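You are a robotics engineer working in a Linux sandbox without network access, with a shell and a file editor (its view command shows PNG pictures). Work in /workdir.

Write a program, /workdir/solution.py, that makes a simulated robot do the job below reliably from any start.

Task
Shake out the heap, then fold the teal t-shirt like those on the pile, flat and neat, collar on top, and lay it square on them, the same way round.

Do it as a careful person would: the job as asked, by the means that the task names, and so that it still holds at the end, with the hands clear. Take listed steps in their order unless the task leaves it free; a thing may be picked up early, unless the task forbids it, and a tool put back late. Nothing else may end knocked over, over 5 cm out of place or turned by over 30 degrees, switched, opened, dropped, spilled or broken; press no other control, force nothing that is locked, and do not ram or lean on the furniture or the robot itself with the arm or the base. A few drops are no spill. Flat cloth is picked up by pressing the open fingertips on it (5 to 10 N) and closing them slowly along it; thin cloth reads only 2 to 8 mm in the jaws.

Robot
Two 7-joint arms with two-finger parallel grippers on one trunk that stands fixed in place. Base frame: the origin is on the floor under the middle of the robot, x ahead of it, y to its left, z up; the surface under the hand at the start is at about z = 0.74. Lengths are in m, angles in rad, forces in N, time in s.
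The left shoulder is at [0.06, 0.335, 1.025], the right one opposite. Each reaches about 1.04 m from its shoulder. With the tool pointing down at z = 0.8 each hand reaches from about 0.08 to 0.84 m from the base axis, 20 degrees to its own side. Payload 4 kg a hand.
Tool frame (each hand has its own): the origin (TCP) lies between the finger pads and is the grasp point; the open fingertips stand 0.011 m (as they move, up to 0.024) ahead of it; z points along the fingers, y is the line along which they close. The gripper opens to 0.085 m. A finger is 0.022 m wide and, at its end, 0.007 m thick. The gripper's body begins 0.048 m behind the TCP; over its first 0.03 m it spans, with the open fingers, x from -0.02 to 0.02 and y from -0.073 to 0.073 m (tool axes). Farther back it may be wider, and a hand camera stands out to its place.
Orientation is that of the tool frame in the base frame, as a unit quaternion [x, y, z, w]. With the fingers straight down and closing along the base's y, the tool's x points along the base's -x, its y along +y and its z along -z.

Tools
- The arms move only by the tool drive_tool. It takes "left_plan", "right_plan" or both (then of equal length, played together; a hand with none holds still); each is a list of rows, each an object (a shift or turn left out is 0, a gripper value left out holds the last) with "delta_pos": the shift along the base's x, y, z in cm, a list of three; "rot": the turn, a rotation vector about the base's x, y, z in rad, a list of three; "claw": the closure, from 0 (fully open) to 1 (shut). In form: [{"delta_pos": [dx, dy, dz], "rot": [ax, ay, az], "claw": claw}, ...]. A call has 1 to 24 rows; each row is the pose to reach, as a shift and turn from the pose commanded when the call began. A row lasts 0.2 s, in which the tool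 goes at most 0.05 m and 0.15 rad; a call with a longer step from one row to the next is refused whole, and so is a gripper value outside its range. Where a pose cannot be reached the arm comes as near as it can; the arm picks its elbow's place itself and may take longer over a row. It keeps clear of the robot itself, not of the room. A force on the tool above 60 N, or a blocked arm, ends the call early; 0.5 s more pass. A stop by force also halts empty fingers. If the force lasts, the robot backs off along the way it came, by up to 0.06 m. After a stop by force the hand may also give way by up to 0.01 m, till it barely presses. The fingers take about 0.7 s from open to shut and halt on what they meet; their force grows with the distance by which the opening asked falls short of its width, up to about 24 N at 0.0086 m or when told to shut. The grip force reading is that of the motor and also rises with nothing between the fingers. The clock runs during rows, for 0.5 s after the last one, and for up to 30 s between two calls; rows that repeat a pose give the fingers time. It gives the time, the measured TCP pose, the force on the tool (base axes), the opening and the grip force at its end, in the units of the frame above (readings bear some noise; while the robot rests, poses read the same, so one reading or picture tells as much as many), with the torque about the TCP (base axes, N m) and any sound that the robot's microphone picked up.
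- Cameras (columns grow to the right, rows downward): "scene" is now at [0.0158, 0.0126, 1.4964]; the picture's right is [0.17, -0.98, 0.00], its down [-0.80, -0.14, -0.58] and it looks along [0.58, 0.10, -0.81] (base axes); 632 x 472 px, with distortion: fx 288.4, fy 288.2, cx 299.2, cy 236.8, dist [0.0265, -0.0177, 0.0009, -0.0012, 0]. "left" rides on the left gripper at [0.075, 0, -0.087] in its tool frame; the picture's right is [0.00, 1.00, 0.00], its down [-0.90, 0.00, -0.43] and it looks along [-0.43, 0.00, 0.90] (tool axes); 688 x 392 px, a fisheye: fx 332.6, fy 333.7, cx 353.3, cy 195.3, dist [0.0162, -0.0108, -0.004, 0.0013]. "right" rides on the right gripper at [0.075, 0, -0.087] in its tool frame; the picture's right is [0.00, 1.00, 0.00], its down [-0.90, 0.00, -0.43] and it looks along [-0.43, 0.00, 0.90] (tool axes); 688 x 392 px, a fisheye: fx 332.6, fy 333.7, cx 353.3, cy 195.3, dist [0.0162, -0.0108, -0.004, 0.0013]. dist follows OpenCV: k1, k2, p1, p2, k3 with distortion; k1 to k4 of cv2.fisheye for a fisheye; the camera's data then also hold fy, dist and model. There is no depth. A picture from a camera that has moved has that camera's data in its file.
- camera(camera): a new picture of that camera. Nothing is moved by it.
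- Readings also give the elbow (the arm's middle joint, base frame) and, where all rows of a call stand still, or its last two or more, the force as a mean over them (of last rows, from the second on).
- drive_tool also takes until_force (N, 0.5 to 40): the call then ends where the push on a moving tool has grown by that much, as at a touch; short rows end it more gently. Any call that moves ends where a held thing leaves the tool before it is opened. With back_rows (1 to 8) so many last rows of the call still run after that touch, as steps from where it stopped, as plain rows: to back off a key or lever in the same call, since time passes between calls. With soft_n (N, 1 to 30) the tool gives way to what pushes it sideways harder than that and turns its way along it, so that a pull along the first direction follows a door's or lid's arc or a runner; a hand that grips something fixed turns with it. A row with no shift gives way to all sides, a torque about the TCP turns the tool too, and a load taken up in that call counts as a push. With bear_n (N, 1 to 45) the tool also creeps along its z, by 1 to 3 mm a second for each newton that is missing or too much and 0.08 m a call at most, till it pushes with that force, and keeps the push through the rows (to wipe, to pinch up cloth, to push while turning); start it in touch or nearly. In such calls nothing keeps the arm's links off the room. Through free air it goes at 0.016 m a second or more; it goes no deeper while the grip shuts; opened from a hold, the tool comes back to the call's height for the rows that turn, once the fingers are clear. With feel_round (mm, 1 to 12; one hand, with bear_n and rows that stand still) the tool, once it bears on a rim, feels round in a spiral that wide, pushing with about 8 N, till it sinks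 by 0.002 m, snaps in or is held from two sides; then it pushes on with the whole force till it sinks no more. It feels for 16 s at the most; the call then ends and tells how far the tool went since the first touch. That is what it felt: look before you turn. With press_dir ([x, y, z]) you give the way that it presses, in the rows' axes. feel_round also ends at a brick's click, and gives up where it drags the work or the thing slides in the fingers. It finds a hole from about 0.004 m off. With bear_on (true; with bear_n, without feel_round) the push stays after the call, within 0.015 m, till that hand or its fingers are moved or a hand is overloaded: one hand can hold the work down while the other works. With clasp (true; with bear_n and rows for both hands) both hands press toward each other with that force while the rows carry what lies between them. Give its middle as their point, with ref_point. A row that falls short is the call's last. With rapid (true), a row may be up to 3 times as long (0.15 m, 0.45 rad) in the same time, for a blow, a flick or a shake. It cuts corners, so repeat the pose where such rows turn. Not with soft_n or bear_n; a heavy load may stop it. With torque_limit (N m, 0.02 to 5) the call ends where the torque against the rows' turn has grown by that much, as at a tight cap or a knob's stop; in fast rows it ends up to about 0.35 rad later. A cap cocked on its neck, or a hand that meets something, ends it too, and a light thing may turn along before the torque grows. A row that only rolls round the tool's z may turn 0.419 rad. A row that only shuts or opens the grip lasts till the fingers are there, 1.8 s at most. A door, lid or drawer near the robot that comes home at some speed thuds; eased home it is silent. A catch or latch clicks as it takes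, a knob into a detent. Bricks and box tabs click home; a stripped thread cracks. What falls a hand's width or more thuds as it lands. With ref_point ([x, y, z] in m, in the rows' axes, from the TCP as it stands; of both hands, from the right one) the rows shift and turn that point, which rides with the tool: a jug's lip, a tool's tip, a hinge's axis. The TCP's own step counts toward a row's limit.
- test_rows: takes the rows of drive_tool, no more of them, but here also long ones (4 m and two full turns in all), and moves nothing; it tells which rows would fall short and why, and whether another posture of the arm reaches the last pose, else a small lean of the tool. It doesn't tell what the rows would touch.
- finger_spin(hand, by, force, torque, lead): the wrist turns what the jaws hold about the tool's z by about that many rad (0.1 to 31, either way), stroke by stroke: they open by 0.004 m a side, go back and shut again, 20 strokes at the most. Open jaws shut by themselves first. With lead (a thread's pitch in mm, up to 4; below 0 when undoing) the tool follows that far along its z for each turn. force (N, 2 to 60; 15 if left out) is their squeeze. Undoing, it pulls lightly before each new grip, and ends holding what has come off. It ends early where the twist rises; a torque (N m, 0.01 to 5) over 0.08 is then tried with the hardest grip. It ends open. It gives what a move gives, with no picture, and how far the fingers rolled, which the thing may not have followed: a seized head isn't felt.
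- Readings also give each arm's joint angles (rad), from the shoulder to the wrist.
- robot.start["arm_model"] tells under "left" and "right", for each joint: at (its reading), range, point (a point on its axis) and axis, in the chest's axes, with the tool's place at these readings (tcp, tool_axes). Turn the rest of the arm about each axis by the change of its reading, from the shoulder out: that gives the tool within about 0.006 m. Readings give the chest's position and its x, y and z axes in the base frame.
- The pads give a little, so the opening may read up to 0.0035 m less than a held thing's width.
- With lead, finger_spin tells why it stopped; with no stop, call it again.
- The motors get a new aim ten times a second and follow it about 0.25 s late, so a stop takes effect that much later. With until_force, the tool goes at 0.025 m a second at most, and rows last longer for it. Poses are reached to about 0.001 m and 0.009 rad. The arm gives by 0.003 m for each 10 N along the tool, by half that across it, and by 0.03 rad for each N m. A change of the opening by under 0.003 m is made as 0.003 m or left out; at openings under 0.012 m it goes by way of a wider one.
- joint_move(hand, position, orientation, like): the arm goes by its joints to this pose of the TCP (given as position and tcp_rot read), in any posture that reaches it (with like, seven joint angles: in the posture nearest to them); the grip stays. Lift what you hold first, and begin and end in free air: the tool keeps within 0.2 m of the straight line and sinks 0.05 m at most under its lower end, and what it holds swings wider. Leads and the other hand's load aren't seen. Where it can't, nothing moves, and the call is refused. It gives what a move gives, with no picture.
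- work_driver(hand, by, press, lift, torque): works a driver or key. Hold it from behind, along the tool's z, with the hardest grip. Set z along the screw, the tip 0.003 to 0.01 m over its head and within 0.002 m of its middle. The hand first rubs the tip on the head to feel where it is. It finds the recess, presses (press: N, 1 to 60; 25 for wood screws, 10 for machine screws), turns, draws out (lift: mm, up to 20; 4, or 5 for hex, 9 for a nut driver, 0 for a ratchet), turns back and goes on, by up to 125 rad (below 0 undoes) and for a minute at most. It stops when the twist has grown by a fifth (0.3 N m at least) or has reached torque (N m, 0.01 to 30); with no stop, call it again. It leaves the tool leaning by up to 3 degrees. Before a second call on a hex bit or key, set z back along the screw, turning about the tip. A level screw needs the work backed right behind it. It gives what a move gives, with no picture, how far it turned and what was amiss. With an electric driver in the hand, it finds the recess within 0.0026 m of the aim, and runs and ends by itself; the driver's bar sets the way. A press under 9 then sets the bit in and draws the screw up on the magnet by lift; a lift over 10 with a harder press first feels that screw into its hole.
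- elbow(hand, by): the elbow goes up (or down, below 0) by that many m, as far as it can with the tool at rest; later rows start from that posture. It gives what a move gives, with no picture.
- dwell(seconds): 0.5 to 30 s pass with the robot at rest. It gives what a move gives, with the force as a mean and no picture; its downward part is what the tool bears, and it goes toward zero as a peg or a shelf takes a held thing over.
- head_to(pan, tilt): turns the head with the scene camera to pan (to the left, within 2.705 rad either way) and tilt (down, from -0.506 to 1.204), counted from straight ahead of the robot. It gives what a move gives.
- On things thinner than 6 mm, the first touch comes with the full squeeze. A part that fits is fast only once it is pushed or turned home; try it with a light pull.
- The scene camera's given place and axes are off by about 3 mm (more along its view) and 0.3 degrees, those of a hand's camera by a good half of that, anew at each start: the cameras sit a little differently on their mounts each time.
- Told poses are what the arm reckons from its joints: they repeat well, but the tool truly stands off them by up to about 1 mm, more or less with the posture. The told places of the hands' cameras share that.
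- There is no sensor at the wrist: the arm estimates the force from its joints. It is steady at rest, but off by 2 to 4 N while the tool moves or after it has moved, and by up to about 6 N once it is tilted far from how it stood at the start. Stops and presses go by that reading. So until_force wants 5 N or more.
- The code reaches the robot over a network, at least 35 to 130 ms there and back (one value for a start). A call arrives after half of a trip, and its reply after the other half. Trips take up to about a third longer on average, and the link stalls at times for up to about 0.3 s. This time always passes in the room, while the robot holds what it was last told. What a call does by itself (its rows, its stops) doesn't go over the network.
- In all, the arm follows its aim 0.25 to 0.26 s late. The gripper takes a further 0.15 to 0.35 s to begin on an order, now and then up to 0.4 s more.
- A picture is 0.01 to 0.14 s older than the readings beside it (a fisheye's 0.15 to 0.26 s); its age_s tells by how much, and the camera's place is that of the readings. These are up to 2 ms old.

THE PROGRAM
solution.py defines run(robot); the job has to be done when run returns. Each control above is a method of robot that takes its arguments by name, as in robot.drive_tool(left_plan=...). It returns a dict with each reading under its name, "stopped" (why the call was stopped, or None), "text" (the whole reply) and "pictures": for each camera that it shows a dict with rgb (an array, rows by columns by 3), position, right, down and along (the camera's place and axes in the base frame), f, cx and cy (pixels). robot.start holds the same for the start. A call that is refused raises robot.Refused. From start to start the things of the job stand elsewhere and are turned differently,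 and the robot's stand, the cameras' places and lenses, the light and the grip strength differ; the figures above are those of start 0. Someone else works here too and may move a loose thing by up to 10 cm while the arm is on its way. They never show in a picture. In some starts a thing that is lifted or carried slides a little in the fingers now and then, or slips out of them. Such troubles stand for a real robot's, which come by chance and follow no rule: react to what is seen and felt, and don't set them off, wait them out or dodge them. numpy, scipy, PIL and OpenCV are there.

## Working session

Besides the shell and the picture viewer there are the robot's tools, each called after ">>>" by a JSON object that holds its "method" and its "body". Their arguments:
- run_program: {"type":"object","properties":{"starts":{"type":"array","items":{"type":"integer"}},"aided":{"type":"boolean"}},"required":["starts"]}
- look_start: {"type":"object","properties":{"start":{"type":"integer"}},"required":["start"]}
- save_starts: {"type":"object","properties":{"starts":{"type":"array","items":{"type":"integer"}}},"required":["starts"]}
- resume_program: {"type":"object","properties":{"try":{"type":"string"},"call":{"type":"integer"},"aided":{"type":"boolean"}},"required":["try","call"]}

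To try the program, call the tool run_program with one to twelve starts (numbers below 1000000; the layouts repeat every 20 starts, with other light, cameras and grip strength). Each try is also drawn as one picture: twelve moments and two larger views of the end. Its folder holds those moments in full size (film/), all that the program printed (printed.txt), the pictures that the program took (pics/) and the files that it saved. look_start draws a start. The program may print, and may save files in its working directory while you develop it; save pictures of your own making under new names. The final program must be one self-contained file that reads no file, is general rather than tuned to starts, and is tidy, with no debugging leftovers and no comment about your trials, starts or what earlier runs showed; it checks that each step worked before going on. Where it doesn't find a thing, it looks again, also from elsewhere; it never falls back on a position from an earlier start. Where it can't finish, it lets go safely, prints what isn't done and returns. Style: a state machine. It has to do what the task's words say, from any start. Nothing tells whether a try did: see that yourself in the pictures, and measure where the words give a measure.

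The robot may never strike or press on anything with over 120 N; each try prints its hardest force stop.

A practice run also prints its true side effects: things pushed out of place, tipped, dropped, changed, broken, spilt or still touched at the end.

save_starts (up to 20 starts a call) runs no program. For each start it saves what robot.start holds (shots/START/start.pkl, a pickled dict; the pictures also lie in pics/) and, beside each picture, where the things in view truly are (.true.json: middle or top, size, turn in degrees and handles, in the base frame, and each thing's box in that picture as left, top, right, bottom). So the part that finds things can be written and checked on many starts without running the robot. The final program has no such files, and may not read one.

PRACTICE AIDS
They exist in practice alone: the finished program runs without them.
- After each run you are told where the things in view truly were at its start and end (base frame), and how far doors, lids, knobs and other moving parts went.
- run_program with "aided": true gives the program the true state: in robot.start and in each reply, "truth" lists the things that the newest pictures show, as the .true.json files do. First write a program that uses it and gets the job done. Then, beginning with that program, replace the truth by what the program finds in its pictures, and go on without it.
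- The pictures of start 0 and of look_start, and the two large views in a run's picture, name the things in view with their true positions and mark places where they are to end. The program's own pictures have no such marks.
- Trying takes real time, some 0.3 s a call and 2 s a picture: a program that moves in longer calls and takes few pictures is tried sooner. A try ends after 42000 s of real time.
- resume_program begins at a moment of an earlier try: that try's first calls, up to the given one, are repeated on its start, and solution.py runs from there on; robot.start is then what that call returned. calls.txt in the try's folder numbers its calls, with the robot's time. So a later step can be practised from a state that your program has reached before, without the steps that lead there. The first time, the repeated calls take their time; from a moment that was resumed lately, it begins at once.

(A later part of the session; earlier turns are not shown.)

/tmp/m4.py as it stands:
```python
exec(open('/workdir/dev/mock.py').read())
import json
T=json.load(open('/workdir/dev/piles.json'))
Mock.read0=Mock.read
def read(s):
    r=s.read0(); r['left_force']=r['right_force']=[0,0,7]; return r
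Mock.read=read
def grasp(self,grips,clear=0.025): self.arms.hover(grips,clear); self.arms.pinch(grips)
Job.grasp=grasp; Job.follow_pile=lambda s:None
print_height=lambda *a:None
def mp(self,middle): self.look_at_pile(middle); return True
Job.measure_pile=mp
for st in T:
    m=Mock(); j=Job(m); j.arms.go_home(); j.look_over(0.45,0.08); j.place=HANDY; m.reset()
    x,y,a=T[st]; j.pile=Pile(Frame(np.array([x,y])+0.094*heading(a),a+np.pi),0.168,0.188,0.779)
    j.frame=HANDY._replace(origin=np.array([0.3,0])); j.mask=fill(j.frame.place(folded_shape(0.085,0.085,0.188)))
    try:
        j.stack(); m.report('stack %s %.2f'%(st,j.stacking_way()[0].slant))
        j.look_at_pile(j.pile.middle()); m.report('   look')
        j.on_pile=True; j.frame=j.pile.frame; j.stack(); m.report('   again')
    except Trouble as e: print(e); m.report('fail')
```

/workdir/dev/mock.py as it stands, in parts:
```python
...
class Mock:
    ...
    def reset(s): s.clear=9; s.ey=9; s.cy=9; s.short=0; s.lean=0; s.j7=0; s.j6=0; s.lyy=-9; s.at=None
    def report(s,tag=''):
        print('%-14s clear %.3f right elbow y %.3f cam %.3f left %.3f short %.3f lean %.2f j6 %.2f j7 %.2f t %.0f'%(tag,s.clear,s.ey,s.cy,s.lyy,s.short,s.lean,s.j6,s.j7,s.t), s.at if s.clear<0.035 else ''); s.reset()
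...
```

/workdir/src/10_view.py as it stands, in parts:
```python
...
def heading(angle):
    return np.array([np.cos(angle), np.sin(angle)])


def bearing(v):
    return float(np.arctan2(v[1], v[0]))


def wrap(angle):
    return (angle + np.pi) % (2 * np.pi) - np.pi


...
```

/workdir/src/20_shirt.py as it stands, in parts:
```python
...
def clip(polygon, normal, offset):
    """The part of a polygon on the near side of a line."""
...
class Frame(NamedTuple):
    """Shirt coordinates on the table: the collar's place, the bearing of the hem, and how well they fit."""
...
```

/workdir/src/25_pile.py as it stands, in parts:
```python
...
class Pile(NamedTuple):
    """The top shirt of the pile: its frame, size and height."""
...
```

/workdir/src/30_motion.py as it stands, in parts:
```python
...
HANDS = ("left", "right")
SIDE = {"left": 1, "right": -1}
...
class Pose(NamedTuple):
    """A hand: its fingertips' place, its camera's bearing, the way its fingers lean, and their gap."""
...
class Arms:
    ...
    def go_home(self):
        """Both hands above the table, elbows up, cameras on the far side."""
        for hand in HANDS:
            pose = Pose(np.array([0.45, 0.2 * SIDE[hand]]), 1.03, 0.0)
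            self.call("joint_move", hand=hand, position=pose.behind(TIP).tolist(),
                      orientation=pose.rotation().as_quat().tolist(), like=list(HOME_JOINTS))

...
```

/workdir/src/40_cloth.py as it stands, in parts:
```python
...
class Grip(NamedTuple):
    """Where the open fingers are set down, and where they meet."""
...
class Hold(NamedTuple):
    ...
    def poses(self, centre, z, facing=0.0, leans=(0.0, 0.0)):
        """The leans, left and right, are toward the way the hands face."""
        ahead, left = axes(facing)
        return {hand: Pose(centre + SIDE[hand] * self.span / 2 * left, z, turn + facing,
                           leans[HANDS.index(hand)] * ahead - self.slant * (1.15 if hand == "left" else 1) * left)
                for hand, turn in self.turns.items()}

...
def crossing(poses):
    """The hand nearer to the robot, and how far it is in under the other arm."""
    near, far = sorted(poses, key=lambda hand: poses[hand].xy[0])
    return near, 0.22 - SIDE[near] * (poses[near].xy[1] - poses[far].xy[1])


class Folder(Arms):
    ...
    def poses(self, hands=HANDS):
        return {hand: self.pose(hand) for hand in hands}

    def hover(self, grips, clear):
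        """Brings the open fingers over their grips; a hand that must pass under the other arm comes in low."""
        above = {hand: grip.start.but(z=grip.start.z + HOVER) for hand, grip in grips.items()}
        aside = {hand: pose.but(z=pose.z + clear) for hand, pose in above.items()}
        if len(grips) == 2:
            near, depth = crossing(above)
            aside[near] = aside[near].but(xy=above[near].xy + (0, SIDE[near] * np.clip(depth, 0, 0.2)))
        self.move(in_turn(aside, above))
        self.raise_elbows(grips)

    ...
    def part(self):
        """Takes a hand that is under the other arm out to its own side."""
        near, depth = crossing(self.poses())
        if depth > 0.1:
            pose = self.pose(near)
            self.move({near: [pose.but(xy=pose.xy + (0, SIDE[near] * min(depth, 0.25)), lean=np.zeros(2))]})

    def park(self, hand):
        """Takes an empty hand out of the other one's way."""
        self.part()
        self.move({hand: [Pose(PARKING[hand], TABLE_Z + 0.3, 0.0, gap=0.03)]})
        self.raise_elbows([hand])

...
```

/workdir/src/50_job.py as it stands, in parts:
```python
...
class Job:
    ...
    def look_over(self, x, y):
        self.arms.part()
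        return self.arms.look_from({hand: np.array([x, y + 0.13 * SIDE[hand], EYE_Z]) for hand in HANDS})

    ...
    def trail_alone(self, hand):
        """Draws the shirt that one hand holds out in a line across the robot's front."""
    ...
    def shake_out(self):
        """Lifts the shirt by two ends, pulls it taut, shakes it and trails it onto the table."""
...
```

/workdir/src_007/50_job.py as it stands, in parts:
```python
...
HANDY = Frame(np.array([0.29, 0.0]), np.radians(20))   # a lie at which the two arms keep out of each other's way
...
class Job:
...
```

```bash
cd /workdir && python3 - <<'EOF'
s=open('/workdir/src/40_cloth.py').read()
s=s.replace('''    """The hand nearer to the robot, and how far it is in under the other arm."""
    near, far = sorted(poses, key=lambda hand: poses[hand].xy[0])
    return near, 0.22 - SIDE[near] * (poses[near].xy[1] - poses[far].xy[1])
''','''    """The hand nearer to the robot, and how far to its own side it has to go to be out from under the other arm."""
    near, far = sorted(poses, key=lambda hand: poses[hand].xy[0])
    ahead, aside = poses[far].xy - poses[near].xy
    room = poses[near].xy[1] - WALL_Y - 0.16 if near == "right" else np.inf
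    return near, max(0.0, min(0.22 + SIDE[near] * aside, 0.25, room)) if ahead > 0.08 else 0.0
''')
s=s.replace("SIDE[near] * np.clip(depth, 0, 0.2)))","SIDE[near] * depth))").replace("SIDE[near] * min(depth, 0.25))","SIDE[near] * depth)")
open('/workdir/src/40_cloth.py','w').write(s)
EOF
python3 /tmp/m4.py | cut -c1-125 | awk '{ for(i=1;i<=NF;i++){ if($i=="clear" && $(i+1)<0.022) f=1; if($i=="cam" && $(i+1)<-0.462) f=1; if($i=="short" && $(i+1)>0.001) f=1; if($i=="lean" && $(i+1)>1.0) f=1;} if(f) print; f=0}'
cat > /tmp/m6.py <<'EOF'
exec(open('/tmp/m4.py').read().split('for st in T:')[0])
rng=np.random.default_rng(1)
def fresh():
    m=Mock(); j=Job(m); j.arms.go_home(); j.look_over(0.45,0.08); j.place=HANDY; m.reset()
    x,y,a=T['6']; j.pile=Pile(Frame(np.array([x,y])+0.094*heading(a),a+np.pi),0.168,0.188,0.779); return m,j
cases=[((np.array([0.489,0.121]),heading(2.0)),(np.array([0.589,-0.07]),heading(-1.3)))]
for k in range(24):
    c=np.array([rng.uniform(0.42,0.55),rng.uniform(0.0,0.2)]); d=heading(rng.uniform(-np.pi,np.pi)); L=rng.uniform(0.14,0.45)
    cases.append(((c+L/2*d,heading(bearing(d)+rng.uniform(-0.8,0.8))),(c-L/2*d,heading(bearing(-d)+rng.uniform(-0.8,0.8)))))
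for p in cases:
    m,j=fresh(); j.lie=True; j.open_ends=lambda:[p]
    j.arms.stretch=lambda h,c,z,most:h._replace(span=0.42)
    try: j.shake_out(); j.look_over(0.45,0.08)
    except Trouble as e: print(e)
    m.report('%.2f %4.0f'%(np.linalg.norm(p[0][0]-p[1][0]),np.degrees(wrap(2*bearing(p[0][0]-p[1][0])-np.pi)/2)))
for hand,xy in (('left',(0.5,0.2)),('right',(0.5,0.0)),('right',(0.7,-0.3)),('right',(0.28,0.08)),('left',(0.72,0.1))):
    m,j=fresh(); j.arms.park(HANDS[1-HANDS.index(hand)]); j.grasp({hand:Grip(Pose(np.array(xy),0.77,0.0,gap=0.05),np.array(xy))},0.1); j.trail_alone(hand); j.look_over(0.45,0.08); m.report(hand+str(xy))
EOF
python3 /tmp/m6.py
```

```text
   again       clear 0.021 right elbow y -0.319 cam -0.422 left 0.220 short 0.000 lean 0.50 j6 1.71 j7 2.53 t 58 ((1, 1), arr
stack 14 0.41  clear 0.024 right elbow y -0.333 cam -0.442 left 0.342 short 0.000 lean 1.12 j6 1.89 j7 2.49 t 39 ((1, 1), arr
   again       clear 0.026 right elbow y -0.320 cam -0.442 left 0.163 short 0.058 lean 1.12 j6 1.89 j7 2.20 t 62 ((2, 2), arr
stack 16 0.23  clear 0.019 right elbow y -0.327 cam -0.463 left 0.342 short 0.000 lean 0.50 j6 1.54 j7 2.63 t 38 ((1, 1), arr
   again       clear 0.017 right elbow y -0.320 cam -0.463 left 0.190 short 0.000 lean 0.50 j6 1.54 j7 2.65 t 59 ((1, 1), arr
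stack 17 0.45  clear 0.024 right elbow y -0.344 cam -0.438 left 0.342 short 0.000 lean 1.13 j6 1.74 j7 2.49 t 39 ((2, 2), arr
   again       clear 0.023 right elbow y -0.330 cam -0.438 left 0.157 short 0.000 lean 1.13 j6 1.75 j7 2.02 t 60 ((2, 2), arr
stack 19 0.21  clear 0.021 right elbow y -0.327 cam -0.463 left 0.342 short 0.000 lean 0.45 j6 1.67 j7 2.64 t 38 ((1, 1), arr
   again       clear 0.019 right elbow y -0.324 cam -0.463 left 0.204 short 0.000 lean 0.43 j6 1.67 j7 2.66 t 58 ((1, 1), arr
0.22   28      clear 0.087 right elbow y -0.361 cam -0.288 left 0.351 short 0.000 lean 0.58 j6 1.96 j7 2.71 t 46 
0.43  -38      clear 0.086 right elbow y -0.364 cam -0.288 left 0.371 short 0.000 lean 0.58 j6 1.96 j7 2.72 t 46 
0.15  -72      clear -0.037 right elbow y -0.369 cam -0.288 left 0.361 short 0.000 lean 0.58 j6 1.96 j7 2.74 t 47 ((2, 3), array([0.57, 0.11, 0.88]), array([0.47, 0.05, 0.88]))
0.28   19      clear 0.105 right elbow y -0.359 cam -0.288 left 0.353 short 0.000 lean 0.58 j6 1.95 j7 2.70 t 46 
0.23    0      clear 0.103 right elbow y -0.362 cam -0.288 left 0.351 short 0.000 lean 0.58 j6 1.96 j7 2.71 t 46 
0.23  -75      clear 0.036 right elbow y -0.358 cam -0.288 left 0.373 short 0.000 lean 0.58 j6 1.95 j7 2.69 t 48 
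0.38  -46      clear 0.098 right elbow y -0.358 cam -0.288 left 0.359 short 0.000 lean 0.58 j6 1.95 j7 2.69 t 45 
0.16   75      clear -0.015 right elbow y -0.362 cam -0.288 left 0.375 short 0.000 lean 0.58 j6 1.96 j7 2.71 t 46 ((3, 2), array([0.36, 0.13, 0.81]), array([0.49, 0.09, 0.81]))
0.30   32      clear 0.105 right elbow y -0.363 cam -0.288 left 0.353 short 0.000 lean 0.58 j6 1.96 j7 2.72 t 46 
0.38  -24      clear 0.086 right elbow y -0.358 cam -0.288 left 0.371 short 0.000 lean 0.58 j6 1.95 j7 2.70 t 45 
0.41   38      clear 0.092 right elbow y -0.363 cam -0.288 left 0.366 short 0.000 lean 0.58 j6 1.96 j7 2.72 t 46 
0.36  -38      clear 0.104 right elbow y -0.368 cam -0.288 left 0.354 short 0.000 lean 0.58 j6 1.96 j7 2.74 t 47 
0.44   20      clear 0.101 right elbow y -0.361 cam -0.288 left 0.356 short 0.000 lean 0.58 j6 1.95 j7 2.71 t 45 
0.15  -58      clear 0.003 right elbow y -0.359 cam -0.288 left 0.361 short 0.000 lean 0.58 j6 1.95 j7 2.70 t 47 ((1, 1), array([0.59, 0.11, 0.83]), array([0.48, 0.06, 0.83]))
0.22  -32      clear 0.037 right elbow y -0.364 cam -0.288 left 0.361 short 0.000 lean 0.58 j6 1.96 j7 2.72 t 47 
0.19   27      clear 0.063 right elbow y -0.361 cam -0.288 left 0.351 short 0.000 lean 0.58 j6 1.96 j7 2.71 t 46 
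0.14   53      clear 0.010 right elbow y -0.361 cam -0.288 left 0.353 short 0.000 lean 0.58 j6 1.95 j7 2.71 t 47 ((1, 1), array([0.46, 0.08, 0.86]), array([0.55, 0.01, 0.86]))
0.36   47      clear 0.105 right elbow y -0.362 cam -0.288 left 0.361 short 0.000 lean 0.58 j6 1.96 j7 2.72 t 47 
0.25   22      clear 0.105 right elbow y -0.360 cam -0.288 left 0.352 short 0.000 lean 0.58 j6 1.95 j7 2.70 t 46 
0.16    2      clear 0.037 right elbow y -0.359 cam -0.288 left 0.350 short 0.000 lean 0.58 j6 1.95 j7 2.70 t 47 
0.27   45      clear 0.105 right elbow y -0.363 cam -0.288 left 0.353 short 0.000 lean 0.58 j6 1.96 j7 2.72 t 47 
0.25   -8      clear 0.097 right elbow y -0.358 cam -0.288 left 0.361 short 0.000 lean 0.58 j6 1.95 j7 2.70 t 46 
0.24   12      clear 0.105 right elbow y -0.359 cam -0.288 left 0.353 short 0.000 lean 0.58 j6 1.95 j7 2.70 t 46 
0.38   15      clear 0.103 right elbow y -0.362 cam -0.288 left 0.355 short 0.000 lean 0.58 j6 1.96 j7 2.71 t 46 
0.29  -62      clear 0.086 right elbow y -0.365 cam -0.288 left 0.371 short 0.000 lean 0.58 j6 1.96 j7 2.72 t 46 
left(0.5, 0.2) clear 0.088 right elbow y -0.324 cam -0.380 left 0.357 short 0.028 lean 0.45 j6 2.04 j7 0.99 t 39 
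right(0.5, 0.0) clear 0.084 right elbow y -0.302 cam -0.220 left 0.361 short 0.000 lean 0.54 j6 1.96 j7 1.08 t 38 
right(0.7, -0.3) clear 0.084 right elbow y -0.327 cam -0.363 left 0.361 short 0.000 lean 0.54 j6 1.72 j7 1.07 t 42 
right(0.28, 0.08) clear 0.084 right elbow y -0.305 cam -0.220 left 0.361 short 0.046 lean 0.54 j6 2.04 j7 1.28 t 38 
left(0.72, 0.1) clear 0.088 right elbow y -0.324 cam -0.380 left 0.357 short 0.000 lean 0.53 j6 2.01 j7 0.99 t 40 
```

```bash
cd /workdir; ls; wc -l src/*.py dev/*.py; cat src/00_head.py src/10_view.py
```

```text
dev
pics
runs
shots
solution.py
src
src_007
start0
   25 src/00_head.py
  183 src/10_view.py
  238 src/20_shirt.py
   64 src/25_pile.py
  172 src/30_motion.py
  159 src/40_cloth.py
  396 src/50_job.py
   84 dev/base.py
   45 dev/clear.py
   19 dev/e1.py
   44 dev/e2.py
   28 dev/e3.py
   20 dev/e4.py
   24 dev/e5.py
   41 dev/geo.py
   31 dev/kin.py
   34 dev/lib.py
   48 dev/mock.py
   15 dev/sheet.py
   55 dev/tail.py
   15 dev/top.py
   42 dev/x1.py
 1782 total
"""Shakes out a t-shirt, folds it like those on the pile and lays it on them.

The shirt is lifted by two ends, pulled taut and shaken, then taken by its hem and trailed out face down.
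Its sides and its hem are folded in to the pile's size. Lifted by the folded end and trailed onto the pile,
the package turns print up. After every step the hand cameras look how the shirt lies.
"""

import enum
import functools
import itertools
from typing import NamedTuple

import cv2
import numpy as np
from scipy import ndimage, optimize
from scipy.spatial.transform import Rotation

TABLE_Z = 0.741
WALL_Y = -0.485


class Trouble(Exception):
    """A step didn't go as planned."""


# ---------------------------------------------------------------- pictures

RES = 0.002                                   # side of a top view's cell
ORIGIN = np.array([0.14, -0.56])              # base x, y of its first cell
CELLS = (450, 560)
GRID = ORIGIN + RES * np.stack(np.indices(CELLS), -1)
FINGER_BOXES = (((-0.014, 0.015), (0.039, 0.056), (-0.03, 0.015)),
                ((-0.02, 0.023), (0.036, 0.078), (-0.06, -0.022)))


def unit(v):
    v = np.asarray(v, float)
    return v / (np.linalg.norm(v) + 1e-12)


def heading(angle):
    return np.array([np.cos(angle), np.sin(angle)])


def bearing(v):
    return float(np.arctan2(v[1], v[0]))


def wrap(angle):
    return (angle + np.pi) % (2 * np.pi) - np.pi


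def axes(angle):
    """Rows: the direction at this angle and the one to its left."""
    return np.array([heading(angle), heading(angle + np.pi / 2)])


def disc(radius):
    n = 2 * int(round(radius / RES)) + 1
    return cv2.getStructuringElement(cv2.MORPH_ELLIPSE, (n, n))


def morph(mask, operation, radius):
    return cv2.morphologyEx(mask.astype(np.uint8), operation, disc(radius)) > 0


def grow(mask, radius):
    return morph(mask, cv2.MORPH_DILATE, radius)


def area(mask):
    return float(mask.sum()) * RES ** 2


def blobs(mask, least):
    """Connected parts of at least this area, the largest first."""
    count, labels, stats, _ = cv2.connectedComponentsWithStats(mask.astype(np.uint8))
    order = sorted(range(1, count), key=lambda i: -stats[i, 4])
    return [labels == i for i in order if stats[i, 4] * RES ** 2 >= least]


def around(point, radius):
    return np.linalg.norm(GRID - point, axis=-1) < radius


def centroid(mask):
    return GRID[mask].mean(0)


def outline(mask):
    contours, _ = cv2.findContours(mask.astype(np.uint8), cv2.RETR_EXTERNAL, cv2.CHAIN_APPROX_NONE)
    return ORIGIN + RES * max(contours, key=len)[:, 0, ::-1]


def fill(polygon):
    mask = np.zeros(CELLS, np.uint8)
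    cv2.fillPoly(mask, [np.round((polygon - ORIGIN)[:, ::-1] / RES * 8).astype(np.int32)], 1, shift=3)
    return mask > 0


def sample(image, points, order=0):
    cells = (np.asarray(points) - ORIGIN) / RES
    return ndimage.map_coordinates(image.astype(np.float32), np.moveaxis(np.atleast_2d(cells), -1, 0), order=order)


def project(picture, points, widest=1.0):
    """Pixels of points given in the base frame."""
    offset = points - picture["position"]
    x, y, z = (offset @ np.asarray(picture[axis]) for axis in ("right", "down", "along"))
    k = picture["dist"]
    if picture["model"] == "fisheye":
        r = np.hypot(x, y) + 1e-12
        angle = np.arctan2(r, z)
        a2 = angle ** 2
        scale = angle * (1 + a2 * (k[0] + a2 * (k[1] + a2 * (k[2] + a2 * k[3])))) / r
        u, v, seen = scale * x, scale * y, angle < widest
    else:
        a, b = x / np.maximum(z, 1e-3), y / np.maximum(z, 1e-3)
        r2 = a * a + b * b
        scale = 1 + r2 * (k[0] + r2 * (k[1] + r2 * k[4]))
        u = a * scale + 2 * k[2] * a * b + k[3] * (r2 + 2 * a * a)
        v = b * scale + k[2] * (r2 + 2 * b * b) + 2 * k[3] * a * b
        seen = r2 < 2.2
    pixels = np.stack([picture["f"] * u + picture["cx"], picture["fy"] * v + picture["cy"]], -1)
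    return np.where(seen[..., None], pixels, -1e4).astype(np.float32)


def clear_of_fingers(picture):
    """The pixels of a picture that the open fingers of the camera's own hand don't cover."""
    clear = np.ones(picture["rgb"].shape[:2], np.uint8)
    if "tool_rot" not in picture:
        return clear
    tool = Rotation.from_quat(picture["tool_rot"])
    for side in (-1, 1):
        for box in FINGER_BOXES:
            corners = np.array(list(itertools.product(*box))) * (1, side, 1)
            pixels = project(picture, picture["tool_position"] + tool.apply(corners), widest=2.0)
            cv2.fillConvexPoly(clear, cv2.convexHull(pixels.astype(np.int32)), 0)
    return clear


def chroma(rgb):
    """Green over red, blue over green and brightness, as logarithms."""
    logs = np.log(rgb.astype(np.float32) + 4)
    return np.stack([logs[..., 1] - logs[..., 0], logs[..., 2] - logs[..., 1], logs[..., 1]], -1)


def table_colour(picture):
    """The chroma of the green table top in this picture."""
    near = GRID[60:330:3, 50:510:3]
    pixels = project(picture, np.dstack([near, np.full(near.shape[:2], TABLE_Z)]))
    rgb = cv2.remap(cv2.blur(picture["rgb"], (3, 3)), pixels, None, cv2.INTER_LINEAR).reshape(-1, 3)
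    tones = chroma(rgb[(rgb[:, 1] > 70) & (rgb[:, 1] < 250)])
    green = tones[(tones[:, 0] - tones[:, 1] > 0.19) & (np.abs(tones[:, 0] + tones[:, 1] + 0.05) < 0.22)]
    if len(green) < 200:
        return np.array([0.12, -0.17, np.log(175.0)])
    colour = np.median(green, 0)
    for _ in range(3):
        colour = np.median(green[np.linalg.norm(green[:, :2] - colour[:2], axis=1) < 0.12], 0)
    return colour


def classify(rgb, table):
    """Masks of the shirts' teal, their print's colours and the bare work surface."""
    green, blue, light = np.moveaxis(chroma(cv2.GaussianBlur(rgb, (0, 0), 0.7)) - table, -1, 0)
    orange = (blue < -0.36) & (green < -0.2)
    black = (light < -0.85) & (green < 0.08) & ~orange
    teal = (green + blue > 0.16) & (green > 0.07) & ~black
    white = (blue - 0.6 * green > 0.13) & (green < 0.0) & (green > -0.25) & (light > -0.35)
    bare = (np.abs(blue - 0.6 * green + 0.02) < 0.13) & (green > -0.5) & (green < 0.1) & (light > -0.8)
    return {"teal": teal, "orange": orange, "black": black, "white": white, "bare": bare & ~teal}


class View:
    """One picture laid out on a level plane."""

    def __init__(self, picture, z):
        pixels = project(picture, np.dstack([GRID, np.full(CELLS, z)]))
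        self.rgb = cv2.remap(picture["rgb"], pixels, None, cv2.INTER_LINEAR)
        clear = clear_of_fingers(picture)
        self.seen = morph(cv2.remap(clear, pixels, None, cv2.INTER_NEAREST), cv2.MORPH_ERODE, 0.004)
        self.eye = np.asarray(picture["position"], float)
        self.masks = {name: mask & self.seen for name, mask in classify(self.rgb, table_colour(picture)).items()}
        teal = morph(self.masks["teal"], cv2.MORPH_OPEN, 0.002)
        marks = morph(self.masks["orange"] | self.masks["black"] | self.masks["white"], cv2.MORPH_CLOSE, 0.008)
        hull = np.zeros(CELLS, bool)
        for part in blobs(morph(teal, cv2.MORPH_CLOSE, 0.004), 0.002):
            hull |= fill(cv2.convexHull(outline(part).astype(np.float32))[:, 0])
        cloth = morph(teal | (marks & grow(hull, 0.004)), cv2.MORPH_CLOSE, 0.003)
        self.cloth = morph(ndimage.binary_fill_holes(cloth), cv2.MORPH_OPEN, 0.003)


class Sight:
    """What several views agree on."""

    def __init__(self, pictures, z):
        self.pictures, self.z = pictures, z
        self.views = [View(picture, z) for picture in pictures]
        self.seen = np.any([view.seen for view in self.views], 0)
        self.cloth = morph(self.everywhere([view.cloth for view in self.views]), cv2.MORPH_CLOSE, 0.003)

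    def everywhere(self, masks):
        return self.seen & np.all([mask | ~view.seen for mask, view in zip(masks, self.views)], 0)

    def anywhere(self, name):
        return np.any([view.masks[name] for view in self.views], 0)
```

```bash
cd /workdir; cat src/20_shirt.py src/25_pile.py
```

```text
# ---------------------------------------------------------------- the shirt's shape
# Shirt coordinates: u from the collar toward the hem, v across.

LENGTH, HALF_BODY = 0.378, 0.146
HALF_OUTLINE = np.array([(0.012, 0.0), (0.0, 0.052), (0.010, 0.064), (0.043, 0.125), (0.098, 0.222),
                         (0.152, 0.185), (0.148, HALF_BODY), (LENGTH, HALF_BODY)])
PATTERN = np.vstack([HALF_OUTLINE, HALF_OUTLINE[:0:-1] * (1, -1)])
MIDDLE = np.array([0.19, 0.0])
HEM_CORNERS = np.array([(LENGTH, HALF_BODY), (LENGTH, -HALF_BODY)])
SLEEVE_TIPS = np.array([(0.098, 0.222), (0.098, -0.222)])
PRINT_BODY, PRINT_WINGS = np.array([0.157, -0.006]), np.array([0.110, -0.003])


def clip(polygon, normal, offset):
    """The part of a polygon on the near side of a line."""
    depth = polygon @ normal - offset
    points = []
    for i in range(len(polygon)):
        if depth[i - 1] * depth[i] < 0:
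            points.append(polygon[i - 1] + (polygon[i] - polygon[i - 1]) * depth[i - 1] / (depth[i - 1] - depth[i]))
        if depth[i] <= 0:
            points.append(polygon[i])
    return np.array(points).reshape(-1, 2)


def folded_shape(left=1.0, right=1.0, length=1.0):
    """The pattern's outline when all is folded in that lies farther out than this."""
    shape = PATTERN
    for normal, offset in (((0, 1), left), ((0, -1), right), ((1, 0), length)):
        shape = clip(shape, np.array(normal), offset)
    return shape


class Frame(NamedTuple):
    """Shirt coordinates on the table: the collar's place, the bearing of the hem, and how well they fit."""

    origin: np.ndarray
    angle: float
    match: float = 0.0

    def place(self, points):
        return self.origin + np.asarray(points, float) @ axes(self.angle)

    def local(self, points):
        return (points - self.origin) @ axes(self.angle).T


class Lie:
    """The pattern lying on the table, folded over along one line at most."""

    def __init__(self, x, y, angle, crease_angle, crease_offset):
        self.values = np.array([x, y, angle, crease_angle, crease_offset])
        self.frame = Frame(self.values[:2] - MIDDLE @ axes(angle), angle)
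        self.normal = heading(crease_angle)
        self.offset = crease_offset + MIDDLE @ self.normal
        self.match = 0.0

    def beyond(self, points):
        """How far points of the pattern are past the crease."""
        return np.asarray(points, float) @ self.normal - self.offset

    def place(self, points):
        return self.frame.place(points - 2 * np.maximum(self.beyond(points), 0)[..., None] * self.normal)

    def direction(self, point, way):
        """Where a direction at a point of the pattern points on the table."""
        return unit(self.place(point + 0.001 * np.asarray(way)) - self.place(point))

    def layers(self):
        parts = clip(PATTERN, self.normal, self.offset), clip(PATTERN, -self.normal, -self.offset)
        return [self.place(part) for part in parts if len(part) > 2]

    def depth(self, point):
        """How far inside the other layer this point of the pattern lies; below zero where it lies alone."""
        twin = point - 2 * self.beyond(point) * self.normal
        return cv2.pointPolygonTest(PATTERN.astype(np.float32), tuple(float(c) for c in twin), True)


def raster(polygons, centre, step, size):
    image = np.zeros((size, size), np.uint8)
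    for polygon in polygons:
        cells = (polygon - centre) / step + (size - 1) / 2
        cv2.fillPoly(image, [np.round(cells[:, ::-1] * 16).astype(np.int32)], 1, shift=4)
    return image


def polar(image):
    """An image unrolled about its centroid, with rings weighted by their length, and that centroid."""
    middle = np.argwhere(image).mean(0)
    rings = np.arange(0.5, 0.45 * len(image))
    turns = np.arange(90) * 2 * np.pi / 90
    cells = middle[:, None, None] + heading(turns)[:, :, None] * rings
    return ndimage.map_coordinates(image.astype(np.float32), cells, order=1) * np.sqrt(rings), middle


@functools.lru_cache(None)
def folded_patterns():
    """Creases all over the pattern, each with its unrolled silhouette and centroid."""
    creases, spectra, centroids = [], [], []
    for angle in np.radians(np.arange(0, 181, 6)):
        for offset in np.arange(0, ((PATTERN - MIDDLE) @ heading(angle)).max() + 0.012, 0.012):
            rings, middle = polar(raster(Lie(0, 0, 0, angle, offset).layers(), 0, 0.01, 71))
            for side in (1, -1):
                creases.append((side * angle, offset))
                spectra.append(np.fft.rfft(np.roll(rings[::-1], 1, 0) if side < 0 else rings, axis=0))
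                centroids.append((middle - 35) * 0.01 * (1, side))
    return creases, np.array(spectra, np.complex64), np.array(centroids)


def window(mask, step, size):
    centre = centroid(mask)
    points = centre + step * (np.stack(np.indices((size, size)), -1) - (size - 1) / 2)
    return centre, (sample(mask, points, 1) > 0.5).astype(np.uint8)


def cover(mask, polygons_of, start, steps):
    """The values near the start whose polygons cover the mask best, and the share that both have in common."""
    centre, image = window(mask, 0.003, 230)

    def miss(change):
        model = raster(polygons_of(start + change), centre, 0.003, 230)
        return cv2.countNonZero(model ^ image) / cv2.countNonZero(model | image)

    simplex = np.vstack([np.zeros(len(steps)), np.diag(steps)])
    best = optimize.minimize(miss, simplex[0], method="Nelder-Mead",
                             options={"initial_simplex": simplex, "xatol": 5e-4, "fatol": 3e-4, "maxfev": 250})
    return start + best.x, 1 - best.fun


def align(mask, shape, angle):
    """The frame, turned about as given, in which a shape covers the mask best."""
    moments = cv2.moments(shape.astype(np.float32) * 1000)
    middle = np.array([moments["m10"], moments["m01"]]) / moments["m00"] / 1000
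    values, match = cover(mask, lambda v: [v[:2] + (shape - middle) @ axes(v[2])],
                          np.r_[centroid(mask), angle], [0.008, 0.008, 0.08])
    return Frame(values[:2] - middle @ axes(values[2]), wrap(values[2]), match)


def refine(mask, lie):
    values, match = cover(mask, lambda v: Lie(*v).layers(), lie.values, [0.012, 0.012, 0.06, 0.08, 0.012])
    found = Lie(*values)
    found.match = match
    return found


def recognise(mask):
    """The lie that explains a silhouette best."""
    creases, spectra, centroids = folded_patterns()
    centre, image = window(mask, 0.01, 71)
    spectrum = np.fft.rfft(polar(image)[0], axis=0)
    common = np.fft.irfft(np.einsum("kr,nkr->nk", spectrum, spectra.conj()), axis=1)
    own = np.fft.irfft((np.abs(spectra) ** 2).sum(2), axis=1)[:, :1]
    scores = 2 * common - own
    starts = []
    for flat in np.argsort(-scores, axis=None)[:3000]:
        index, turn = np.unravel_index(flat, scores.shape)
        angle = turn * 2 * np.pi / 90
        lie = Lie(*(centre - centroids[index] @ axes(angle)), angle, *creases[index])
        marks = lie.place(np.vstack([HEM_CORNERS, SLEEVE_TIPS]))
        if all(np.abs(marks - other).max() > 0.05 for _, other in starts):
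            starts.append((lie, marks))
        if len(starts) == 8:
            break
    return max((refine(mask, lie) for lie, _ in starts), key=lambda lie: lie.match)


def corners(mask):
    """The pointed places of a silhouette: position, outward direction and sharpness (0 to 1)."""
    line = ndimage.gaussian_filter1d(outline(mask), 1.0, axis=0, mode="wrap")
    ahead, behind = np.roll(line, -9, 0) - line, np.roll(line, 9, 0) - line
    ahead, behind = (arm / (np.linalg.norm(arm, axis=1, keepdims=True) + 1e-9) for arm in (ahead, behind))
    inward = (ahead + behind) / 2
    sharp = np.linalg.norm(inward, axis=1) * (sample(mask, line + 0.012 * inward) > 0)
    peaks = (sharp == ndimage.maximum_filter1d(sharp, 17, mode="wrap")) & (sharp > 0.35)
    return [(line[i], -unit(inward[i]), sharp[i]) for i in np.flatnonzero(peaks)]


def flat_tips(sight, mask):
    """Corners of the cloth that two views put at the same place: those lie on the table."""
    near = grow(mask, 0.006)
    found = [(index, *corner) for index, view in enumerate(sight.views)
             for part in blobs(view.cloth, 0.004) if (part & mask).any()
             for corner in corners(part)
             if sample(near, corner[0])[0] and not sample(grow(~view.seen, 0.008), corner[0])[0]]
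    tips = []
    for _, point, outward, _ in sorted(found, key=lambda corner: -corner[3]):
        same = [c for c in found if np.linalg.norm(c[1] - point) < 0.009 and c[2] @ outward > 0.7]
        if len({c[0] for c in same}) > 1 and all(np.linalg.norm(point - tip[0]) > 0.02 for tip in tips):
            tips.append((np.mean([c[1] for c in same], 0), unit(np.mean([c[2] for c in same], 0)),
                         np.mean([c[3] for c in same])))
    return tips


def snap(mask, point, outward, radius=0.035):
    """The place near a point where the silhouette reaches farthest in a direction, or None."""
    line = outline(mask)
    line = line[np.linalg.norm(line - point, axis=1) < radius]
    if len(line) < 5:
        return None
    reach = line @ outward
    return line[reach > reach.max() - 0.002].mean(0)


def face_up(sight, mask, lie):
    """Whether the part of the shirt short of its crease lies with the print up."""
    shown = area(sight.anywhere("orange") & mask & around(lie.place(PRINT_BODY), 0.06))
    return (shown > 0.0005) != (lie.beyond(PRINT_BODY) > 0)


def edge(mask, frame, way, low, high):
    """How far the silhouette reaches along an axis of the frame, in the band between two values of the other."""
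    points = frame.local(GRID[mask])
    across = points @ np.abs(way)[::-1]
    reaches = [np.max(points[band] @ way) for start in np.arange(low, high, 0.004)
               if (band := (across >= start) & (across < start + 0.004)).any()]
    if not reaches:
        raise Trouble("the shirt isn't where it was expected")
    return float(np.median(reaches)) + RES / 4


def lies_flat(mask, frame, folds):
    """Whether the silhouette is that of the flat shirt with just these folds, and nothing sticks out."""
    if frame.match < 0.86:
        return False
    along, across = frame.local(GRID[mask]).T
    for name, side in (("left", 1), ("right", -1)):
        reach = (side * across).max()
        if name in folds:
            good = reach < folds[name] + 0.02
        else:
            good = reach > HALF_BODY + 0.02 and edge(mask, frame, (0, side), 0.33, 0.36) > HALF_BODY - 0.018
        if not good:
            return False
    if "length" in folds:
        return np.ptp(along) < folds["length"] + 0.04
    return edge(mask, frame, (1, 0), -0.06, 0.06) + edge(mask, frame, (-1, 0), -0.06, 0.06) > LENGTH - 0.025


# ---------------------------------------------------------------- the pile

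class Pile(NamedTuple):
    """The top shirt of the pile: its frame, size and height."""

    frame: Frame
    width: float
    length: float
    top: float

    def footprint(self):
        return fill(self.frame.place(folded_shape(self.width / 2, self.width / 2, self.length)))

    def middle(self):
        return self.frame.place((self.length / 2, 0))

    def overhang(self, mask):
        """How far a silhouette reaches past the pile's rectangle."""
        points = self.frame.local(GRID[mask]) - (self.length / 2, 0)
        return (np.abs(points) - (self.length / 2, self.width / 2)).max()


def print_height(pictures, near):
    """The height at which the views of the print near a place come together, or None."""
    z, rays, spots = TABLE_Z + 0.045, [], []
    for view in Sight(pictures, z).views:
        wings = view.masks["white"] & view.cloth & around(near, 0.11)
        if area(wings) > 0.001 and not (grow(wings, 0.008) & ~view.seen).any():
            spots.append(centroid(wings))
            rays.append((view.eye[:2] - spots[-1]) / (view.eye[2] - z))
    if len(rays) < 2:
        return None
    rays, spots = rays - np.mean(rays, 0), spots - np.mean(spots, 0)
    return z - (rays * spots).sum() / (rays * rays).sum()


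def print_frame(sight, near):
    """The frame of a shirt whose print shows whole and smooth near a place, or None."""
    body, wings = (morph(sight.anywhere(name) & sight.cloth & around(near, 0.2), cv2.MORPH_OPEN, 0.002)
                   for name in ("orange", "white"))
    if not all(0.0018 < area(part) < 0.004 for part in (body, wings)):
        return None
    down, wanted = centroid(body) - centroid(wings), PRINT_BODY - PRINT_WINGS
    if abs(np.linalg.norm(down) - np.linalg.norm(wanted)) > 0.008:
        return None
    angle = wrap(bearing(down) - bearing(wanted))
    return Frame(centroid(body) - PRINT_BODY @ axes(angle), angle)


def folded_shirt(sight):
    """The folded shirt in sight that lies print up most neatly, or None."""
    found = []
    for part in blobs(sight.cloth, 0.02):
        body, wings = sight.anywhere("orange") & part, sight.anywhere("white") & part
        if area(body) > 0.0008 and area(wings) > 0.001 and area(part) < 0.06:
            frame = align(part, folded_shape(0.083, 0.083, 0.188), bearing(centroid(body) - centroid(wings)))
            if frame.match > 0.85:
                left, right = (edge(part, frame, (0, side), 0.05, 0.15) for side in (1, -1))
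                end = edge(part, frame, (1, 0), -0.05, 0.05)
                frame = frame._replace(origin=frame.place((0, (left - right) / 2)))
                found.append(Pile(frame, left + right, end, sight.z))
    return max(found, key=lambda pile: pile.frame.match, default=None)
```

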